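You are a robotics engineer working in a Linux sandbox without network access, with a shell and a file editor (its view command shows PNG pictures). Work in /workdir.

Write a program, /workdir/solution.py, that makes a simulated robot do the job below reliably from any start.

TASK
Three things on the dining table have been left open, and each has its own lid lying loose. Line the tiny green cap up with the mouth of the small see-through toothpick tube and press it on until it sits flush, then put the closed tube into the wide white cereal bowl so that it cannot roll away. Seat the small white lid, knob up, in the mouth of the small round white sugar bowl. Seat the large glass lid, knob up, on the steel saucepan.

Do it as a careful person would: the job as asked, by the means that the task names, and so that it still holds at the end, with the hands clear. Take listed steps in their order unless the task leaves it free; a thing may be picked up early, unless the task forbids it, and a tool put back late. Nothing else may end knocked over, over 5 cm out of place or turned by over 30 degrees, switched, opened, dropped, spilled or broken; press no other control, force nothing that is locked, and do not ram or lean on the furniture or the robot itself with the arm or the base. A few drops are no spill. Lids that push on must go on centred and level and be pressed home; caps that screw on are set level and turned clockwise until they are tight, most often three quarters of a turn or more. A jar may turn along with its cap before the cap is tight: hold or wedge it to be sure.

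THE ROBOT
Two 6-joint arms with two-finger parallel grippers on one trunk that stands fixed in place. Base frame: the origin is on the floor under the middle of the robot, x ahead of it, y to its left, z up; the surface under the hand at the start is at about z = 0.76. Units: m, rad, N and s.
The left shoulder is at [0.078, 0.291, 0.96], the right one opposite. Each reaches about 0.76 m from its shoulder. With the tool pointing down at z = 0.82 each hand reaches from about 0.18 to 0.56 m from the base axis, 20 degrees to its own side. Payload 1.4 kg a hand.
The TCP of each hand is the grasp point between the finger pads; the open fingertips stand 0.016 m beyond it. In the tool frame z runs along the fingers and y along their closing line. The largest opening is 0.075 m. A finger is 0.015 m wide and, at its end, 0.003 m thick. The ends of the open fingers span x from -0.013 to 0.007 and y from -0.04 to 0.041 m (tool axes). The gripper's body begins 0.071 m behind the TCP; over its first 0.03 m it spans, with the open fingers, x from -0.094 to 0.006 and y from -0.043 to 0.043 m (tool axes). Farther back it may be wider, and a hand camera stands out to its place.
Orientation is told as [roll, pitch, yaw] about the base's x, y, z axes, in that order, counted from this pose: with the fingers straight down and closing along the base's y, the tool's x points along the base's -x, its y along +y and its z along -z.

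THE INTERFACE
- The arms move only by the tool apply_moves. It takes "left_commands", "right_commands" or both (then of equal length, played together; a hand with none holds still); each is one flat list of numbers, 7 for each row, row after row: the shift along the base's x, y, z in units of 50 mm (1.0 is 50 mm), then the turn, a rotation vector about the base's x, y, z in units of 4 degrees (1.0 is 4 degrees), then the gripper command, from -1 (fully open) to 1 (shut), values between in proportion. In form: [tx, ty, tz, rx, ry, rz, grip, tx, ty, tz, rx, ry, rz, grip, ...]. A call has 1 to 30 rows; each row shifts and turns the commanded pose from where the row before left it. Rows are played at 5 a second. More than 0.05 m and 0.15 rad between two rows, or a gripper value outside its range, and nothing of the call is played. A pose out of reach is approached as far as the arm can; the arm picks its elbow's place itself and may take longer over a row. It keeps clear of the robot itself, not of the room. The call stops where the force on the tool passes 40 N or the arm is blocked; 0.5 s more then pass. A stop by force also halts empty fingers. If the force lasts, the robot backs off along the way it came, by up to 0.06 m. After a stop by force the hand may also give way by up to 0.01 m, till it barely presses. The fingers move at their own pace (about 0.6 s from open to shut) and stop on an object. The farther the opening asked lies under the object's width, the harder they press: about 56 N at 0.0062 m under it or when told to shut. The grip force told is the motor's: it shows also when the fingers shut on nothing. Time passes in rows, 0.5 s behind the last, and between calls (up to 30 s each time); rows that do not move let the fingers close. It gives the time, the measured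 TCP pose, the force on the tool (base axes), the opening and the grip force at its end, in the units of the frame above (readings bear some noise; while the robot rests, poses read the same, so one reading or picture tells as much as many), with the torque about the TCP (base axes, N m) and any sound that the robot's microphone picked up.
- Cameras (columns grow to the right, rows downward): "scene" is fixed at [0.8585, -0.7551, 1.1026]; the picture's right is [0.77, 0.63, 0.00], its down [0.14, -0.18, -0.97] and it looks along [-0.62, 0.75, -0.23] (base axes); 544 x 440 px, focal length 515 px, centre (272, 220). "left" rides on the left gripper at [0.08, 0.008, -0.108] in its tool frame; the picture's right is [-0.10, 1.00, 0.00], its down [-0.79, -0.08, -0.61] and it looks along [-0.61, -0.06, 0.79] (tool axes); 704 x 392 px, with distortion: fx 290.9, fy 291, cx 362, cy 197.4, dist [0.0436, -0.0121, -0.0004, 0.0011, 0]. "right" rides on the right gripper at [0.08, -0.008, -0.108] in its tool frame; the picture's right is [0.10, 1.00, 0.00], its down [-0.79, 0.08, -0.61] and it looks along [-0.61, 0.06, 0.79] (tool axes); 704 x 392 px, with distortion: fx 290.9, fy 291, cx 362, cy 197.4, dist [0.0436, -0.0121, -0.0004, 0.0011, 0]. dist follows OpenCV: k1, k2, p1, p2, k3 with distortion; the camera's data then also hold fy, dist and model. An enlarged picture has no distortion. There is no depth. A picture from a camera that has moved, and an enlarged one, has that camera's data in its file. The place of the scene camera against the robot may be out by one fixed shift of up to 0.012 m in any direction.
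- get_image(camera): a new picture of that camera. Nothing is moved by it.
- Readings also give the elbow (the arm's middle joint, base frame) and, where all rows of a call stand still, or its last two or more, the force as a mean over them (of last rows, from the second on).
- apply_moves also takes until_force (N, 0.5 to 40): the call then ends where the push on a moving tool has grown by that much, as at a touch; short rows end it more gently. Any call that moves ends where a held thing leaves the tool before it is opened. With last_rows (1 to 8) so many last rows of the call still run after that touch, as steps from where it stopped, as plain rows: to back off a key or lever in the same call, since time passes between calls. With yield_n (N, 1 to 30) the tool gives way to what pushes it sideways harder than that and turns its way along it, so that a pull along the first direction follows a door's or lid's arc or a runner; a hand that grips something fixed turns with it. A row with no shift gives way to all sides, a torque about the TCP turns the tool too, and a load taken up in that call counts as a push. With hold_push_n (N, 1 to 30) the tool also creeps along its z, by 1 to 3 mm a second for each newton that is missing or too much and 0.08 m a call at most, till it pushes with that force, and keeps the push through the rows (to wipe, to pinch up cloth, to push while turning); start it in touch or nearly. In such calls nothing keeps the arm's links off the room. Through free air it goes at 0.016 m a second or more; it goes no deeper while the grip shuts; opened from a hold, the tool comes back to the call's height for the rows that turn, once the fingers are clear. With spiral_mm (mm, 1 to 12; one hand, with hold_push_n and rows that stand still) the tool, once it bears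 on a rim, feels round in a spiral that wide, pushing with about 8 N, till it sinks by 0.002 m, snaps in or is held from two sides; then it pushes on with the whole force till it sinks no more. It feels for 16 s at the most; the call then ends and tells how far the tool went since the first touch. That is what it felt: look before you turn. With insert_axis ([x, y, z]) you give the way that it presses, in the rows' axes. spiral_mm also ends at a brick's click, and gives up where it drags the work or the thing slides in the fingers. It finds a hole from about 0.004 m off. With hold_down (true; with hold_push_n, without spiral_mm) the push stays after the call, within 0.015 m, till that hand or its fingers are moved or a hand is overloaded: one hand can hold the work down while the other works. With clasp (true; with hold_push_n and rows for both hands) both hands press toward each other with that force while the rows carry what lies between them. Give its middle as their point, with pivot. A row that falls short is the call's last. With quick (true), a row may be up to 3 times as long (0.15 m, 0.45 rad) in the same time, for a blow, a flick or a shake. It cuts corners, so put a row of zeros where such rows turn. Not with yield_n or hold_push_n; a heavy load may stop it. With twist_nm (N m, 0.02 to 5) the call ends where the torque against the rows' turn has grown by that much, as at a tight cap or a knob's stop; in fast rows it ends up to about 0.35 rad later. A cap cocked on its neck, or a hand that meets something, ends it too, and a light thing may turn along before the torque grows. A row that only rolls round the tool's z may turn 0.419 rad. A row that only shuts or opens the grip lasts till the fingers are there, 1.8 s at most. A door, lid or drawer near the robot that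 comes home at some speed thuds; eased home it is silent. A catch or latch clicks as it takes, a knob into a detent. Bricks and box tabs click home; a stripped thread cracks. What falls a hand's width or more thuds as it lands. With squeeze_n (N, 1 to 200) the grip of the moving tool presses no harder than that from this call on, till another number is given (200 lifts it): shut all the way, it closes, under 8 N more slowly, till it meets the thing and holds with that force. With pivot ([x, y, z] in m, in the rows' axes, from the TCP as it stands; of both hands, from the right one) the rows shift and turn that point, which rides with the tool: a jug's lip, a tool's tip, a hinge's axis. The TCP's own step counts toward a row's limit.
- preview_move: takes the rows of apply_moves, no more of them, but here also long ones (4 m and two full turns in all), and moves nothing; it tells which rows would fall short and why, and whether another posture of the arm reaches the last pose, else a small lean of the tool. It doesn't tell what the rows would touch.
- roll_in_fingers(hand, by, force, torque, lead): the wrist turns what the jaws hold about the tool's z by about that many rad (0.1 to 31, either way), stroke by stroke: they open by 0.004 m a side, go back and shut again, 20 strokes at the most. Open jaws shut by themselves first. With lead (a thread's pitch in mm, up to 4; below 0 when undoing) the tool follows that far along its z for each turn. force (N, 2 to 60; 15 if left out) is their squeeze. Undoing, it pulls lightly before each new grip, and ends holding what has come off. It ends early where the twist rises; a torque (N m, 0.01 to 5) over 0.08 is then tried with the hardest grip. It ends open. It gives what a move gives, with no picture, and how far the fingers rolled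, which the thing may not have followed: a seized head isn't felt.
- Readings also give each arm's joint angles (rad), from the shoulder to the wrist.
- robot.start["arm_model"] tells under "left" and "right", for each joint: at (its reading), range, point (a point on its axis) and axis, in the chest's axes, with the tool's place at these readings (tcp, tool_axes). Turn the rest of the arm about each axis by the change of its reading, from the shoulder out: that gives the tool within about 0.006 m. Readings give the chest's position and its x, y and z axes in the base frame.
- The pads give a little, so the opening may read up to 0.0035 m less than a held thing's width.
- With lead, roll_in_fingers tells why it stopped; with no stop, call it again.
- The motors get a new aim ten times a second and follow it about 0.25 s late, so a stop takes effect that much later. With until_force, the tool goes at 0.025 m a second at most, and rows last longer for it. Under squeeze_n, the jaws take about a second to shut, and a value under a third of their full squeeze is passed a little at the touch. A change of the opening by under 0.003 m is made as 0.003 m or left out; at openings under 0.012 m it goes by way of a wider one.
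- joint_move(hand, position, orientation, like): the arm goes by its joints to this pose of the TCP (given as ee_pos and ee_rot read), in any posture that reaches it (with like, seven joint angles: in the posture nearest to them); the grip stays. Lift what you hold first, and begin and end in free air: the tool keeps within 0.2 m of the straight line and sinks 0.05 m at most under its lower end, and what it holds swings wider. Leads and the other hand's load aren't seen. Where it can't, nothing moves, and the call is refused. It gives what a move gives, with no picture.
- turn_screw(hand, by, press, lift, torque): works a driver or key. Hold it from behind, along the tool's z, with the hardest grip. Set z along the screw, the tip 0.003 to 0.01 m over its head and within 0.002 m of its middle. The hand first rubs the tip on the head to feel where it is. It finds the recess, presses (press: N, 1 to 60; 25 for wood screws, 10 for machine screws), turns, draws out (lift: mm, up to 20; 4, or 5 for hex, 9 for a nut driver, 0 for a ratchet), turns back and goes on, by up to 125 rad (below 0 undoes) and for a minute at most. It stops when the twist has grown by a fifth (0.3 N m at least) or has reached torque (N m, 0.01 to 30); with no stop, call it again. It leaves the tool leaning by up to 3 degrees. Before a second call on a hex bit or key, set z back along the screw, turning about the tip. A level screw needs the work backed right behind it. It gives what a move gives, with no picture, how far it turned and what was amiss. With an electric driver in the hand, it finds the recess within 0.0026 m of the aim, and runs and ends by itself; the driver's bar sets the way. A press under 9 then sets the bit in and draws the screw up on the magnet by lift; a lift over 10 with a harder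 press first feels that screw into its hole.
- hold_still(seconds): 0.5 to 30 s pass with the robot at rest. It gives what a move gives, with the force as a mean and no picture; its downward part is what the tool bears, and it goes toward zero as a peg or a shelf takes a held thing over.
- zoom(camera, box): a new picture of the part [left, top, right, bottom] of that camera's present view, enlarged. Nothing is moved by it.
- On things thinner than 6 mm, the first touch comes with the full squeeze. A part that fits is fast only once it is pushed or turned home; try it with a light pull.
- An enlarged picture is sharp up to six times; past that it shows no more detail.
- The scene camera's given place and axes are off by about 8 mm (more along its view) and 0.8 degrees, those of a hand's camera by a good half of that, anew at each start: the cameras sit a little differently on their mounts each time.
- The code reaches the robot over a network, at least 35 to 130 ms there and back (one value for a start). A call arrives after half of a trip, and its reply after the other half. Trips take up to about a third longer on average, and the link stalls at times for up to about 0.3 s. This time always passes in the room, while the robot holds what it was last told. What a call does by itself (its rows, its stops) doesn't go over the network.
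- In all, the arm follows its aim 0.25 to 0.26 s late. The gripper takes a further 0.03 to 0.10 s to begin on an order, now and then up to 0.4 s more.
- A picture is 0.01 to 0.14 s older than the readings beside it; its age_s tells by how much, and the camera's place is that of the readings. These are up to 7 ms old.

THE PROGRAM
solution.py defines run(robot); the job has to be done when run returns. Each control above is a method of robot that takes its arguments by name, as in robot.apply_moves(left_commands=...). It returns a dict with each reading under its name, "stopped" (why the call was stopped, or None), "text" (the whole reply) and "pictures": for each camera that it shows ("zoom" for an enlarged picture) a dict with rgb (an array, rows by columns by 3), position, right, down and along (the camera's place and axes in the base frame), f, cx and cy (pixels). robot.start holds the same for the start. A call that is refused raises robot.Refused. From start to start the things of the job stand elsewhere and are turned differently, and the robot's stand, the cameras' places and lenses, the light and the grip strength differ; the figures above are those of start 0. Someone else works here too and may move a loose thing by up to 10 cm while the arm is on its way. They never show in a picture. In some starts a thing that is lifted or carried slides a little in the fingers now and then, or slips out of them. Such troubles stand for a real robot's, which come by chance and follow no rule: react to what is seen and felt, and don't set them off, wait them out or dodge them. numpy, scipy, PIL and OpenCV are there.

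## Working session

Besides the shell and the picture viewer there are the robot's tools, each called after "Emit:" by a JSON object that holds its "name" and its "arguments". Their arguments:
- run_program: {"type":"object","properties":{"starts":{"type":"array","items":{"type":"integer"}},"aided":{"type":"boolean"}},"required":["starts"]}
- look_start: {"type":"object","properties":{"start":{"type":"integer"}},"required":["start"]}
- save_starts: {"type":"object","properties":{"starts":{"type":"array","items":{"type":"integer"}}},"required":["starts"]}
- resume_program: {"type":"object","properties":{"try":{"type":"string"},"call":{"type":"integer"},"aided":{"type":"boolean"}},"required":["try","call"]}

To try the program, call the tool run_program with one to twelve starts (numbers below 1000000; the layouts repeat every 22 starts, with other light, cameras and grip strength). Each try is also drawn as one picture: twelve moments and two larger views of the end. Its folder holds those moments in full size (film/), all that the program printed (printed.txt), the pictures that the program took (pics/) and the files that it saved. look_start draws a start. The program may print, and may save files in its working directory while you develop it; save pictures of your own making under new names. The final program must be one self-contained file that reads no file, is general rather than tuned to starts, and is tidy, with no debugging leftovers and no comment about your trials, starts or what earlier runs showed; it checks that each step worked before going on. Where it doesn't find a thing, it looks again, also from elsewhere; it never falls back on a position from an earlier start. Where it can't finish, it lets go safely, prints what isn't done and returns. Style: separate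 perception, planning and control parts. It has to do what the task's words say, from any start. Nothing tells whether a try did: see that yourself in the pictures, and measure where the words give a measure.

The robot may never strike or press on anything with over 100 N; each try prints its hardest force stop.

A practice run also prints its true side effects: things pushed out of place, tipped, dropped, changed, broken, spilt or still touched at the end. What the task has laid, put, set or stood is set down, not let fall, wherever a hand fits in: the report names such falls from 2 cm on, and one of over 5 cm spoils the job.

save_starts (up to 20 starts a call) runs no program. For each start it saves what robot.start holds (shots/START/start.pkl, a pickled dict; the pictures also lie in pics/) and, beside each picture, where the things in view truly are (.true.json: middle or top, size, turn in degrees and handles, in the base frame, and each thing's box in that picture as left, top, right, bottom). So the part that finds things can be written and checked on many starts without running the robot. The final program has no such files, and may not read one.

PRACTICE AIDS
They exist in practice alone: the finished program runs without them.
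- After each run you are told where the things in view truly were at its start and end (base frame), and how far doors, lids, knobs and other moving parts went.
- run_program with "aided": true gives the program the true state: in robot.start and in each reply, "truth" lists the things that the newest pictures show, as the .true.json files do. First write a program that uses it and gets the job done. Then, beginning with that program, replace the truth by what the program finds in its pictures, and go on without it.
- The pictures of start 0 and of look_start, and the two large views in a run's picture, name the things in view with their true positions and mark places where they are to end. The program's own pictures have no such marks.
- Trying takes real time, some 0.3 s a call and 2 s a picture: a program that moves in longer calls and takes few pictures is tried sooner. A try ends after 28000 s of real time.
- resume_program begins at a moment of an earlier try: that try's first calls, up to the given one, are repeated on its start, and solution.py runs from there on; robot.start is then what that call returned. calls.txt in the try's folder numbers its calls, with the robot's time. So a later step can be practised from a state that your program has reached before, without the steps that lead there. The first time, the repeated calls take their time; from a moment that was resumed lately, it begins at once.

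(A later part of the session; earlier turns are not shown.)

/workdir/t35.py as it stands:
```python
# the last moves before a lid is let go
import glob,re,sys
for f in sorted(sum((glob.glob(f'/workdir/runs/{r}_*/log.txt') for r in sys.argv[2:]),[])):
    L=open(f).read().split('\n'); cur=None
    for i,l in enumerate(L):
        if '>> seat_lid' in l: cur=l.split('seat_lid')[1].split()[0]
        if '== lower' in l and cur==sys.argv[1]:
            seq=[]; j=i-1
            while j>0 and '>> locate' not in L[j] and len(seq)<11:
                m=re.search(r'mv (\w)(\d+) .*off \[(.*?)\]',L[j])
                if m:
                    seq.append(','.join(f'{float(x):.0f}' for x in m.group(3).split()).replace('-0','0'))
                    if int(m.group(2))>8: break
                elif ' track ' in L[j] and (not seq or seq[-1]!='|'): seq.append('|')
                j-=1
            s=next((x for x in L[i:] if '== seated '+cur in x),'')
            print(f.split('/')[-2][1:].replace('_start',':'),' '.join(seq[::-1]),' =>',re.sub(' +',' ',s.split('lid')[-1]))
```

Emit:
{"name": "run_program", "arguments": {"starts": [108,109,110,111,112,113,114,115,116,117,129,126]}}

```text
start 108: the program ran to its end; ended at 333 s after 172 calls; force stops 0; side effects: none; picture: runs/024_start108/film.png
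truly, at the start (base frame, m): sugar bowl lid middle [0.501, -0.171, 0.778], turned 2.0 degrees; sugar bowl middle [0.663, -0.172, 0.792], turned 140.0 degrees; toothpick tube middle [0.525, 0.049, 0.77], turned 90.0 degrees; cereal bowl middle [0.64, 0.063, 0.794], turned 91.0 degrees; saucepan lid middle [0.371, 0.281, 0.789], turned 4.0 degrees; saucepan middle [0.63, 0.363, 0.809], turned 90.0 degrees; lid middle [0.5, 0.14, 0.769], turned 90.0 degrees; lid middle [0.6, -0.705, 0.997], turned 90.0 degrees; orange flask middle [0.6, -0.705, 0.884], turned 90.0 degrees
truly, at the end (base frame, m): sugar bowl lid middle [0.664, -0.172, 0.836], turned 31.0 degrees; sugar bowl middle [0.663, -0.172, 0.792], turned 140.0 degrees; toothpick tube middle [0.623, 0.066, 0.785], turned 85.0 degrees; cereal bowl middle [0.64, 0.063, 0.794], turned 91.0 degrees; saucepan lid middle [0.631, 0.281, 0.875], turned -48.0 degrees; saucepan middle [0.63, 0.363, 0.809], turned 90.0 degrees; lid middle [0.604, 0.069, 0.79], turned 86.0 degrees
All done.

start 109: the program ran to its end; ended at 336 s after 164 calls; force stops 0; side effects: none; picture: runs/024_start109/film.png
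truly, at the start (base frame, m): sugar bowl lid middle [0.492, -0.184, 0.778], turned -101.0 degrees; sugar bowl middle [0.609, -0.121, 0.792], turned 2.0 degrees; toothpick tube middle [0.525, 0.049, 0.77], turned 90.0 degrees; cereal bowl middle [0.661, 0.031, 0.794], turned 92.0 degrees; saucepan lid middle [0.389, 0.312, 0.789], turned 14.0 degrees; saucepan middle [0.63, 0.363, 0.809], turned 90.0 degrees; lid middle [0.5, 0.14, 0.769], turned 90.0 degrees; lid middle [0.6, -0.705, 0.997], turned 90.0 degrees; orange flask middle [0.6, -0.705, 0.884], turned 90.0 degrees
truly, at the end (base frame, m): sugar bowl lid middle [0.61, -0.122, 0.836], turned -45.0 degrees; sugar bowl middle [0.609, -0.122, 0.792], turned 1.0 degrees; toothpick tube middle [0.661, 0.03, 0.779], turned 98.0 degrees; cereal bowl middle [0.661, 0.031, 0.794], turned 92.0 degrees; saucepan lid middle [0.631, 0.279, 0.876], turned -46.0 degrees; saucepan middle [0.63, 0.363, 0.809], turned 90.0 degrees
All done.

start 110: the program ran to its end; ended at 335 s after 172 calls; force stops 0; side effects: none; picture: runs/024_start110/film.png
truly, at the start (base frame, m): sugar bowl lid middle [0.385, -0.093, 0.778], turned 175.0 degrees; sugar bowl middle [0.589, -0.281, 0.792], turned 4.0 degrees; toothpick tube middle [0.425, -0.001, 0.77], turned 90.0 degrees; cereal bowl middle [0.53, -0.01, 0.794], turned 90.0 degrees; saucepan lid middle [0.327, 0.269, 0.789], turned 7.0 degrees; saucepan middle [0.53, 0.313, 0.809], turned 90.0 degrees; lid middle [0.4, 0.09, 0.769], turned 90.0 degrees; lid middle [0.5, -0.755, 0.997], turned 90.0 degrees; orange flask middle [0.5, -0.755, 0.884], turned 90.0 degrees
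truly, at the end (base frame, m): sugar bowl lid middle [0.59, -0.28, 0.836], turned 171.0 degrees; sugar bowl middle [0.589, -0.281, 0.792], turned 4.0 degrees; toothpick tube middle [0.53, -0.007, 0.779], turned 23.0 degrees; cereal bowl middle [0.53, -0.01, 0.794], turned 90.0 degrees; saucepan lid middle [0.528, 0.23, 0.876], turned 74.0 degrees; saucepan middle [0.53, 0.313, 0.809], turned 90.0 degrees; lid middle [0.522, 0.012, 0.779], turned 23.0 degrees
Trouble: the sugar lid isn't where it was
All done.

start 111: the program ran to its end; ended at 454 s after 211 calls; force stops 0; side effects: none; picture: runs/024_start111/film.png
truly, at the start (base frame, m): sugar bowl lid middle [0.529, -0.14, 0.778], turned -9.0 degrees; sugar bowl middle [0.691, -0.2, 0.792], turned -160.0 degrees; toothpick tube middle [0.625, -0.001, 0.77], turned 90.0 degrees; cereal bowl middle [0.75, -0.031, 0.794], turned 95.0 degrees; saucepan lid middle [0.474, 0.249, 0.789], turned 32.0 degrees; saucepan middle [0.73, 0.313, 0.809], turned 90.0 degrees; lid middle [0.6, 0.09, 0.769], turned 90.0 degrees
truly, at the end (base frame, m): sugar bowl lid middle [0.691, -0.2, 0.836], turned -46.0 degrees; sugar bowl middle [0.691, -0.2, 0.792], turned -160.0 degrees; cereal bowl middle [0.75, -0.031, 0.794], turned 95.0 degrees; saucepan lid middle [0.732, 0.228, 0.876], turned 77.0 degrees; saucepan middle [0.73, 0.313, 0.809], turned 90.0 degrees
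Trouble: the sugar lid doesn't sit right
All done.

start 112: the program ran to its end; ended at 369 s after 205 calls; force stops 0; side effects: none; picture: runs/024_start112/film.png
truly, at the start (base frame, m): sugar bowl lid middle [0.391, -0.123, 0.778], turned 54.0 degrees; sugar bowl middle [0.625, -0.208, 0.792], turned 174.0 degrees; toothpick tube middle [0.475, 0.049, 0.77], turned 90.0 degrees; cereal bowl middle [0.58, 0.04, 0.794], turned 90.0 degrees; saucepan lid middle [0.297, 0.252, 0.789], turned -171.0 degrees; saucepan middle [0.58, 0.363, 0.809], turned 90.0 degrees; lid middle [0.45, 0.14, 0.769], turned 90.0 degrees; lid middle [0.55, -0.705, 0.997], turned 90.0 degrees; orange flask middle [0.55, -0.705, 0.884], turned 90.0 degrees
truly, at the end (base frame, m): sugar bowl lid middle [0.626, -0.208, 0.836], turned -22.0 degrees; sugar bowl middle [0.625, -0.208, 0.792], turned 174.0 degrees; toothpick tube middle [0.583, 0.036, 0.793], turned 80.0 degrees; cereal bowl middle [0.58, 0.04, 0.794], turned 90.0 degrees; saucepan lid middle [0.58, 0.281, 0.875], turned -89.0 degrees; saucepan middle [0.58, 0.363, 0.809], turned 90.0 degrees; lid middle [0.583, 0.036, 0.813], turned 72.0 degrees; lid middle [0.55, -0.705, 0.997], turned 90.0 degrees
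Trouble: the sugar lid isn't where it was
Trouble: the glass lid slipped out of the fingers
All done.

start 113: the program ran to its end; ended at 508 s after 222 calls; force stops 0; side effects: none; picture: runs/024_start113/film.png
truly, at the start (base frame, m): sugar bowl lid middle [0.513, -0.09, 0.778], turned -104.0 degrees; sugar bowl middle [0.702, -0.194, 0.792], turned 102.0 degrees; toothpick tube middle [0.575, -0.001, 0.77], turned 90.0 degrees; cereal bowl middle [0.68, -0.01, 0.794], turned 90.0 degrees; saucepan lid middle [0.422, 0.258, 0.789], turned 86.0 degrees; saucepan middle [0.68, 0.313, 0.809], turned 90.0 degrees; lid middle [0.55, 0.09, 0.769], turned 90.0 degrees
truly, at the end (base frame, m): sugar bowl lid middle [0.7, -0.195, 0.836], turned -172.0 degrees; sugar bowl middle [0.701, -0.195, 0.792], turned 101.0 degrees; toothpick tube middle [0.686, 0.0, 0.779], turned -127.0 degrees; cereal bowl middle [0.68, -0.01, 0.794], turned 90.0 degrees; saucepan lid middle [0.68, 0.231, 0.875], turned 33.0 degrees; saucepan middle [0.68, 0.314, 0.809], turned 90.0 degrees
Trouble: the sugar lid slipped out of the fingers
Trouble: the glass lid slipped out of the fingers
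Trouble: the glass lid slipped out of the fingers
All done.

start 114: the program ran to its end; ended at 325 s after 167 calls; force stops 0; side effects: none; picture: runs/024_start114/film.png
truly, at the start (base frame, m): sugar bowl lid middle [0.483, -0.141, 0.778], turned -162.0 degrees; sugar bowl middle [0.613, -0.265, 0.792], turned -174.0 degrees; toothpick tube middle [0.525, -0.001, 0.77], turned 90.0 degrees; cereal bowl middle [0.63, -0.01, 0.794], turned 90.0 degrees; saucepan lid middle [0.417, 0.307, 0.789], turned -95.0 degrees; saucepan middle [0.63, 0.313, 0.809], turned 90.0 degrees; lid middle [0.5, 0.09, 0.769], turned 90.0 degrees; lid middle [0.6, -0.755, 0.997], turned 90.0 degrees
truly, at the end (base frame, m): sugar bowl lid middle [0.613, -0.266, 0.836], turned 153.0 degrees; sugar bowl middle [0.613, -0.265, 0.792], turned -174.0 degrees; toothpick tube middle [0.63, -0.017, 0.779], turned 30.0 degrees; cereal bowl middle [0.63, -0.01, 0.794], turned 90.0 degrees; saucepan lid middle [0.632, 0.229, 0.876], turned -162.0 degrees; saucepan middle [0.63, 0.313, 0.809], turned 90.0 degrees
All done.

start 115: the program ran to its end; ended at 388 s after 182 calls; force stops 0; side effects: none; picture: runs/024_start115/film.png
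truly, at the start (base frame, m): sugar bowl lid middle [0.437, -0.338, 0.778], turned 15.0 degrees; sugar bowl middle [0.661, -0.392, 0.792], turned -10.0 degrees; toothpick tube middle [0.525, -0.101, 0.77], turned 90.0 degrees; cereal bowl middle [0.648, -0.099, 0.794], turned -180.0 degrees; saucepan lid middle [0.372, 0.094, 0.789], turned 180.0 degrees; saucepan middle [0.63, 0.213, 0.809], turned 90.0 degrees; lid middle [0.5, -0.01, 0.769], turned 90.0 degrees
truly, at the end (base frame, m): sugar bowl lid middle [0.661, -0.392, 0.836], turned 51.0 degrees; sugar bowl middle [0.66, -0.392, 0.792], turned -11.0 degrees; toothpick tube middle [0.649, -0.098, 0.779], turned 53.0 degrees; cereal bowl middle [0.648, -0.099, 0.794], turned -180.0 degrees; saucepan lid middle [0.632, 0.131, 0.876], turned -105.0 degrees; saucepan middle [0.63, 0.213, 0.809], turned 90.0 degrees
Trouble: the sugar lid isn't where it was
All done.

start 116: the program ran to its end; ended at 287 s after 175 calls; force stops 0; side effects: none; picture: runs/024_start116/film.png
truly, at the start (base frame, m): sugar bowl lid middle [0.35, -0.129, 0.778], turned 102.0 degrees; sugar bowl middle [0.563, -0.239, 0.792], turned 132.0 degrees; toothpick tube middle [0.475, 0.049, 0.77], turned 90.0 degrees; cereal bowl middle [0.58, 0.04, 0.794], turned 90.0 degrees; saucepan lid middle [0.332, 0.264, 0.789], turned -6.0 degrees; saucepan middle [0.58, 0.363, 0.809], turned 90.0 degrees; lid middle [0.45, 0.14, 0.769], turned 90.0 degrees; lid middle [0.55, -0.705, 0.997], turned 90.0 degrees; orange flask middle [0.55, -0.705, 0.884], turned 90.0 degrees
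truly, at the end (base frame, m): sugar bowl lid middle [0.563, -0.24, 0.836], turned 125.0 degrees; sugar bowl middle [0.563, -0.239, 0.792], turned 132.0 degrees; toothpick tube middle [0.58, 0.042, 0.779], turned 68.0 degrees; cereal bowl middle [0.58, 0.04, 0.794], turned 90.0 degrees; saucepan lid middle [0.58, 0.281, 0.875], turned -66.0 degrees; saucepan middle [0.58, 0.363, 0.809], turned 90.0 degrees; lid middle [0.561, 0.05, 0.779], turned 68.0 degrees; lid middle [0.55, -0.705, 0.997], turned 90.0 degrees
All done.

start 117: the program ran to its end; ended at 323 s after 157 calls; force stops 0; side effects: none; picture: runs/024_start117/film.png
truly, at the start (base frame, m): sugar bowl lid middle [0.418, -0.12, 0.778], turned 4.0 degrees; sugar bowl middle [0.651, -0.185, 0.792], turned 135.0 degrees; toothpick tube middle [0.525, 0.049, 0.77], turned 90.0 degrees; cereal bowl middle [0.63, 0.04, 0.794], turned 90.0 degrees; saucepan lid middle [0.379, 0.284, 0.789], turned 104.0 degrees; saucepan middle [0.63, 0.363, 0.809], turned 90.0 degrees; lid middle [0.5, 0.14, 0.769], turned 90.0 degrees; lid middle [0.6, -0.705, 0.997], turned 90.0 degrees; orange flask middle [0.6, -0.705, 0.884], turned 90.0 degrees
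truly, at the end (base frame, m): sugar bowl lid middle [0.652, -0.185, 0.836], turned -64.0 degrees; sugar bowl middle [0.651, -0.185, 0.792], turned 135.0 degrees; toothpick tube middle [0.629, 0.041, 0.779], turned 77.0 degrees; cereal bowl middle [0.63, 0.04, 0.794], turned 90.0 degrees; saucepan lid middle [0.631, 0.28, 0.875], turned 52.0 degrees; saucepan middle [0.63, 0.363, 0.809], turned 90.0 degrees
All done.

start 129: the program ran to its end; ended at 303 s after 154 calls; force stops 0; side effects: none; picture: runs/024_start129/film.png
truly, at the start (base frame, m): sugar bowl lid middle [0.52, -0.26, 0.778], turned 90.0 degrees; sugar bowl middle [0.535, -0.146, 0.792], turned 12.0 degrees; toothpick tube middle [0.575, -0.051, 0.77], turned 90.0 degrees; cereal bowl middle [0.68, -0.06, 0.794], turned 90.0 degrees; saucepan lid middle [0.434, 0.293, 0.789], turned -79.0 degrees; saucepan middle [0.68, 0.263, 0.809], turned 90.0 degrees; lid middle [0.55, 0.04, 0.769], turned 90.0 degrees
truly, at the end (base frame, m): sugar bowl lid middle [0.52, -0.26, 0.778], turned 90.0 degrees; sugar bowl middle [0.502, -0.087, 0.792], turned 12.0 degrees; toothpick tube middle [0.575, -0.051, 0.77], turned 90.0 degrees; cereal bowl middle [0.68, -0.06, 0.794], turned 90.0 degrees; saucepan lid middle [0.434, 0.293, 0.789], turned -79.0 degrees; saucepan middle [0.68, 0.263, 0.809], turned 90.0 degrees; lid middle [0.478, 0.0, 0.769], turned 82.0 degrees
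Trouble: no way to grip the tube
Trouble: no way to grip the tube
Trouble: no way to grip the tube
Trouble: no way to grip the tube
Trouble: no way to grip the tube
dev limit

start 126: the program ran to its end; ended at 335 s after 174 calls; force stops 0; side effects: none; picture: runs/024_start126/film.png
truly, at the start (base frame, m): sugar bowl lid middle [0.501, -0.225, 0.778], turned 19.0 degrees; sugar bowl middle [0.612, -0.063, 0.792], turned 166.0 degrees; toothpick tube middle [0.525, 0.099, 0.77], turned 90.0 degrees; cereal bowl middle [0.63, 0.09, 0.794], turned 90.0 degrees; saucepan lid middle [0.37, 0.26, 0.789], turned -81.0 degrees; saucepan middle [0.63, 0.413, 0.809], turned 90.0 degrees; lid middle [0.5, 0.19, 0.769], turned 90.0 degrees; orange flask middle [0.6, -0.655, 0.884], turned 90.0 degrees
truly, at the end (base frame, m): sugar bowl lid middle [0.613, -0.062, 0.836], turned 69.0 degrees; sugar bowl middle [0.613, -0.063, 0.792], turned 166.0 degrees; toothpick tube middle [0.641, 0.086, 0.793], turned 99.0 degrees; cereal bowl middle [0.63, 0.09, 0.794], turned 90.0 degrees; saucepan lid middle [0.631, 0.329, 0.876], turned -4.0 degrees; saucepan middle [0.63, 0.413, 0.809], turned 90.0 degrees; lid middle [0.6, -0.655, 0.997], turned 90.0 degrees; lid middle [0.641, 0.086, 0.813], turned 102.0 degrees; orange flask middle [0.6, -0.655, 0.884], turned 90.0 degrees
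All done.
```

```bash
cd /workdir; ./sm 024 8; python3 t35.py sugar 024 | cut -c1-200; ./lg 024_start129 ">>|TROUBLE|==|accept|sugar bowl| tube" 170 | head -120
```

```text
024_start108 [172 330.5] END pics 68 cpu 109 hooks:1/4 gap:0.0007 
024_start109 [164 333.6] END pics 61 cpu 114 hooks:1/4 gap:0.0005 
024_start110 [172 332.3] END pics 70 cpu 118 hooks:1/4 gap:0.0004 
[95 187.8] !! TROUBLE in close_in the sugar lid isn't where it was
024_start111 [211 450.4] END pics 79 cpu 184 hooks:1/4 gap:0.0007 
[135 291.3] == seated sugar lid False [5 -0.8 3 ] 6.9
[135 291.3] !! TROUBLE in seat_lid the sugar lid doesn't sit right
[135 291.3] == seated sugar lid False [5 -0.8 3 ] 6.9
024_start112 [205 365.9] END pics 73 cpu 96 hooks:1/5 gap:0.0007 
[109 203.2] !! TROUBLE in close_in the sugar lid isn't where it was
[165 297.5] !! TROUBLE in pick the glass lid slipped out of the fingers
024_start113 [222 503.0] END pics 83 cpu 221 hooks:1/5 gap:0.0006 
[103 222.2] !! TROUBLE in seat_lid the sugar lid slipped out of the fingers
[154 335.2] !! TROUBLE in pick the glass lid slipped out of the fingers
[172 386.6] !! TROUBLE in seat_lid the glass lid slipped out of the fingers
024_start114 [167 322.4] END pics 63 cpu 118 hooks:1/4 gap:0.0010 
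024_start115 [182 384.6] END pics 66 cpu 151 hooks:1/5 gap:0.0004 
[98 195.1] !! TROUBLE in close_in the sugar lid isn't where it was
024_start116 [175 284.9] END pics 68 cpu 78 hooks:1/7 gap:0.0009 1.1s
024_start117 [157 318.8] END pics 59 cpu 126 hooks:1/4 gap:0.0006 
024_start126 [174 331.3] END pics 70 cpu 118 hooks:1/6 gap:0.0012 
024_start129 [153 301.0] END pics 62 cpu 127 hooks:0/0 gap:
[34 82.1] !! TROUBLE in pick no way to grip the tube
[52 127.2] !! TROUBLE in pick no way to grip the tube
[89 194.3] !! TROUBLE in pick no way to grip the tube
[121 248.7] !! TROUBLE in pick no way to grip the tube
[153 301.0] !! TROUBLE in pick no way to grip the tube
[153 301.0] DEV LIMIT
24:108 0,0,2 | 1,1,4 | 0,-1,-1 | -1,0,-2 0,0,1 1,0,2 1,1,2 3,1,5  =>  True [ 2.9 0.3 -1.5] 0.5
24:109 | 0,-1,0 | -1,-1,-1 | 0,0,0 -1,0,-2 0,0,1 1,1,1 1,1,1 3,1,5  =>  True [ 1.9 0.2 -2.3] 0.4
24:110 | 1,0,3 | -1,1,-2 | -1,0,-1 0,0,0 0,1,1 0,0,0 2,-1,2 3,0,6  =>  True [0.5 0.4 0. ] 0.6
24:111 2,1,4 | 0,2,-2 | 0,0,0 | -2,-2,-3 -1,0,0 1,0,1 5,0,4 4,0,8  =>  False [ 5. -0.8 3. ] 6.9
24:111 0,0,0 | 0,0,2 | -2,-1,-4 | 0,0,-3 0,0,1 1,0,2 1,0,1 2,0,5  =>  True [-1. 0.1 -1. ] 0.9
24:112 1,3,2 | 2,4,3 | 2,-1,1 | 1,0,-2 1,2,0 1,1,-2 1,1,2 2,0,5  =>  True [ 2.6 0.3 -1.8] 1.1
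24:113 1,-2,5 | 2,-2,6 | -1,-1,-5 | 1,0,2 0,0,-1 1,0,2 2,0,4 3,0,5  =>  True [ 1.5 0.3 -0.9] 1.4
24:114 | 1,0,4 | -1,0,-3 | 1,-1,1 0,0,-2 0,0,-2 0,1,2 1,0,2 2,-1,6  =>  True [ 1.7 -0.3 -1.6] 0.4
24:115 0,1,2 | -1,0,0 | -2,0,-6 0,-1,-3 0,0,-1 1,0,0 0,0,1 0,0,2 1,-1,6  =>  True [ 1.8 -0.1 -0.9] 1.4
24:116 1,0,1 | 1,0,4 | 0,0,0 | -1,0,-4 2,-1,3 0,2,0 1,0,2 1,-1,6  =>  True [ 1.1 -0.5 -1.9] 1.6
24:117 -1,1,4 | 0,1,4 | 0,0,2 | 0,0,0 -1,-1,-3 2,2,2 2,-1,3 2,2,6  =>  True [ 2.5 0.5 -0.4] 0.5
24:126 | 1,0,4 | 1,1,2 | 0,0,1 -1,1,0 1,-1,0 1,2,0 2,0,2 3,1,6  =>  True [ 3.3 1.8 -1.9] 0.7
[0 0.0] >> survey
[0 0.0] #3 propose l sugar bowl MISS f291 q[0.52 0.36] c0.50 1.1s
[0 0.0] #5 _accept l sugar lid OK f291 q[0.81] c1.00 at [524 -269 778]
[0 0.0] #6 _accept l glass lid OK f291 q[0.65] c0.80 at [432 295 789]
[0 0.0] #9 propose r sugar bowl OK f291 q[0.77] c0.51 at [514 -180 792] 1.5s
[0 0.0] #10 _accept r sugar bowl OK f291 q[0.77] c0.51 at [520 -168 792]
[2 15.5] >> locate cereal bowl saucepan glass lid sugar bowl sugar lid cap tube
[4 18.9] #12 track l sugar bowl OK f291 q[0.74 0.24] c1.00 in [32.1 3.8 6.5] 0.1 at [522 -151 792]
[4 18.9] #16 _accept l cereal bowl OK f291 q[0.81] c0.72 at [671 -70 794]
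[4 18.9] #17 _accept l saucepan OK f291 q[0.6] c0.84 at [678 169 805]
[5 18.9] #19 _accept l cap OK f1729 q[0.85] c1.00 at [541 32 769] ax [0 0 1]
[6 18.9] #20 propose l tube MISS f1535 q[0.28 0.27] c0.83 2.1s
[7 18.9] #21 propose l tube MISS f1759 q[0.29 0.27] c1.00 1.2s
[8 18.9] #22 propose l tube MISS f1723 q[0.24 0.24] c0.86 1.1s
[9 18.9] #23 propose l tube MISS f1768 q[0.3 0.3] c0.44 2.3s
[10 18.9] #24 propose l tube OK f1752 q[0.74] c1.00 at [564 -59 771] 1.5s
[10 18.9] #25 _accept l tube OK f1752 q[0.74] c1.00 at [564 -60 771] ax [1 -0.02 0 ]
[10 18.9] >> stow_tube closed tube cereal bowl
[10 18.9] >> fetch_both
[10 18.9] >> locate tube cap
[10 18.9] >> locate cap
[10 18.9] >> pick cap [left] 
[10 18.9] >> locate cap
[12 36.9] #28 track l sugar bowl OK f291 q[0.67 0.67] c0.95 in [0.7 0.3 -1.3] 0.1 at [524 -154 793] 1.3s
[13 36.9] >> close_in left cap T[4 0 20]z[-0.5 0 -0.87] T[536 34 779]z[0.43 -0.25 -0.87]
[23 52.4] >> locate tube
[23 52.4] >> pick tube [right] 
[23 52.4] >> locate tube
[26 62.3] #37 track r sugar bowl MISS f291 q[0.16 0.15] c0.93 3.6s
[26 62.3] #39 propose r sugar bowl OK f291 q[0.77] c0.81 at [498 -91 792] 3.2s
[26 62.3] #40 _accept r sugar bowl OK f291 q[0.77] c0.81 at [498 -93 793]
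[28 62.3] #43 track r sugar bowl OK f291 q[0.78] c0.82 in [0 0.1 -1 ] 0.1 at [497 -91 793]
[29 62.3] #45 propose r tube OK f1759 q[0.4] c0.94 at [849 -338 771] 1.6s
[30 62.3] #46 propose r tube MISS f778 q[0.27 0.26] c0.55 2.6s
[31 62.3] #47 propose r tube MISS f1278 q[0.6 0.51] c0.11 1.9s
[31 62.3] >> locate tube
[31 62.3] >> look_at tube 0.2600 tube
[31 62.3] == viewpoint right [0.564 -0.06 0.771] -> T[502 -32 891]z[0.34 -0.03 -0.94] 
[33 82.1] #50 track r sugar bowl OK f291 q[0.77 0.77] c0.96 in [-1.2 -1.3 -2.7] 0.2 at [497 -91 793]
[34 82.1] #52 propose r tube OK f1072 q[0.71] c1.00 at [567 -55 771] 2.4s
[34 82.1] #53 _accept r tube OK f1072 q[0.71] c1.00 at [566 -55 771] ax [1 -0.02 0 ]
[34 82.1] !! TROUBLE in pick no way to grip the tube
[34 82.1] >> stow_tube closed tube cereal bowl
[34 82.1] >> fetch_both
[34 82.1] >> locate tube cap
[34 82.1] >> look_at tube 0.2600 tube cap
[34 82.1] == viewpoint right [0.566 -0.055 0.771] -> T[518 -22 896]z[0.34 -0.02 -0.94] 
[37 95.3] #56 track r sugar bowl OK f291 q[0.79] c0.91 in [-0.9 0.4 -1 ] 0.1 at [496 -91 793]
[38 95.3] #57 propose r tube OK f1660 q[0.38] c1.00 at [872 -7 771] 1.9s
[39 95.3] #58 propose r tube OK f1071 q[0.64] c1.00 at [568 -55 771] 2.4s
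[39 95.3] #59 _accept r tube OK f1071 q[0.64] c1.00 at [568 -54 771] ax [1 -0.02 0 ]
[39 95.3] >> locate tube
[39 95.3] >> put_down left
[39 95.3] == resting_place cap -> T[468 3 782]z[0.39 -0.3 -0.87] 
[42 108.2] #62 track l sugar bowl OK f291 q[0.62 0.61] c0.59 in [-0.4 0.2 0.2] 0.0 at [496 -91 793] 1.3s
[50 123.8] == lower left T[468 3 782]z[0.39 -0.3 -0.87] -> True 
[50 123.8] >> let_go left 0.0434 0.0030 0.0698
[52 127.2] >> pick tube [left,right] [T[-2 0 -17]z[0 0 1],T[-6 0 -16]z[0.17 0 0.98],T[-10 0 -15]z[0.34 0 0.94],T[-14 0 -13]z[0.5 0 0.87]]
[52 127.2] >> locate tube
[52 127.2] !! TROUBLE in pick no way to grip the tube
[52 127.2] >> stow_tube closed tube cereal bowl
[52 127.2] >> fetch_both
[52 127.2] >> locate tube cap
[52 127.2] >> look_at tube 0.2600 tube cap
[52 127.2] == viewpoint left [0.567 -0.054 0.771] -> T[503 -8 873]z[0.32 -0.38 -0.87] 
[55 134.2] #66 track l sugar bowl OK f291 q[0.74] c1.00 in [0.8 0 -0.3] 0.1 at [496 -90 793]
[56 134.2] #68 propose l tube OK f1056 q[0.61] c1.00 at [567 -54 771] 2.5s
[57 134.2] #69 propose l tube MISS f1299 q[0.29 0.25] c0.77 2.3s
[58 134.2] #70 propose l tube MISS f1202 q[0.3 0.29] c0.45 3.5s
[59 134.2] #71 propose l tube MISS f1375 q[0.35 0.27] c0.79 2.3s
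[60 134.2] #72 propose l tube MISS f1358 q[0.31 0.26] c0.18 2.0s
[60 134.2] #73 _accept l tube OK f1056 q[0.61] c1.00 at [565 -51 771] ax [1 -0.02 0 ]
[61 134.2] >> look_at cap 0.2600 tube cap
[61 134.2] == viewpoint left [0.474 -0.002 0.767] -> T[446 19 891]z[0.03 -0.17 -0.98] 
[63 156.4] #77 track l sugar bowl OK f291 q[0.73] c0.89 in [-0.1 -0.3 -0.7] 0.1 at [496 -90 793]
[64 156.4] #80 _accept l cap OK f1741 q[0.85] c1.00 at [471 0 769] ax [0 0 1]
[64 156.4] >> locate cap
[64 156.4] >> pick cap [left] 
[64 156.4] >> locate cap
[66 163.5] #82 track l sugar bowl OK f291 q[0.7 0.7] c1.00 in [-0.4 0.4 -0.1] 0.1 at [496 -90 793]
[67 163.5] >> close_in left cap T[2 0 19]z[-0.34 0 -0.94] T[469 3 778]z[0.17 -0.3 -0.94]
[78 177.0] >> locate tube
[78 177.0] >> put_down left
[78 177.0] == resting_place cap -> T[469 3 780]z[0.16 -0.28 -0.95] 
[87 191.0] == lower left T[469 3 780]z[0.16 -0.28 -0.95] -> True 
[87 191.0] >> let_go left 0.0434 0.0030 0.0698
[89 194.3] >> pick tube [left,right] [T[-2 0 -17]z[0 0 1],T[-6 0 -16]z[0.17 0 0.98],T[-10 0 -15]z[0.34 0 0.94],T[-14 0 -13]z[0.5 0 0.87]]
[89 194.3] >> locate tube
[89 194.3] !! TROUBLE in pick no way to grip the tube
[89 194.3] >> stow_tube closed tube cereal bowl
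[89 194.3] >> fetch_both
[89 194.3] >> locate tube cap
[89 194.3] >> look_at tube 0.2600 tube cap
[89 194.3] == viewpoint left [0.565 -0.051 0.771] -> T[485 9 851]z[0.53 -0.37 -0.77] 
[92 201.0] #91 track l sugar bowl OK f291 q[0.71 0.71] c0.77 in [0.1 -0.1 -0.2] 0.0 at [496 -90 793]
[93 201.0] #92 propose l tube MISS f714 q[0.29 0.25] c1.00 2.1s
[94 201.0] #93 propose l tube OK f1070 q[0.67] c1.00 at [568 -53 771] 2.4s
[94 201.0] #94 _accept l tube OK f1070 q[0.67] c1.00 at [567 -51 771] ax [1 -0.02 0 ]
[95 201.0] #96 _accept l cap OK f1294 q[0.84] c1.00 at [472 1 769] ax [0 0 1]
[95 201.0] >> locate cap
[95 201.0] >> pick cap [left] 
[95 201.0] >> locate cap
[97 212.9] #99 track l sugar bowl OK f291 q[0.71 0.71] c0.81 in [-0.3 -1 -1 ] 0.2 at [496 -90 793]
[98 212.9] >> close_in left cap T[2 0 20]z[-0.34 0 -0.94] T[467 1 780]z[0.34 0 -0.94]
[110 228.3] >> locate tube
[110 228.3] >> put_down left
[110 228.3] == resting_place cap -> T[466 0 782]z[0.36 -0.01 -0.93] 
[112 233.1] #107 track l sugar bowl OK f291 q[0.73 0.7 ] c0.92 in [-0.4 -0.3 -0.5] 0.1 at [496 -90 793]
[119 245.2] == lower left T[466 0 782]z[0.36 -0.01 -0.93] -> True 
[119 245.2] >> let_go left 0.0434 0.0030 0.0698
[121 248.7] >> pick tube [left,right] [T[-2 0 -17]z[0 0 1],T[-6 0 -16]z[0.17 0 0.98],T[-10 0 -15]z[0.34 0 0.94],T[-14 0 -13]z[0.5 0 0.87]]
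[121 248.7] >> locate tube
[121 248.7] !! TROUBLE in pick no way to grip the tube
[121 248.7] >> stow_tube closed tube cereal bowl
[121 248.7] >> fetch_both
[121 248.7] >> locate tube cap
[121 248.7] >> look_at tube 0.2600 tube cap
[121 248.7] == viewpoint left [0.568 -0.051 0.771] -> T[480 -15 857]z[0.53 -0.37 -0.77] 
[124 256.2] #111 track l sugar bowl OK f291 q[0.73] c1.00 in [0.3 0 0 ] 0.0 at [496 -90 793]
[125 256.2] #113 propose l tube OK f1062 q[0.66] c0.99 at [567 -54 771] 2.7s
```

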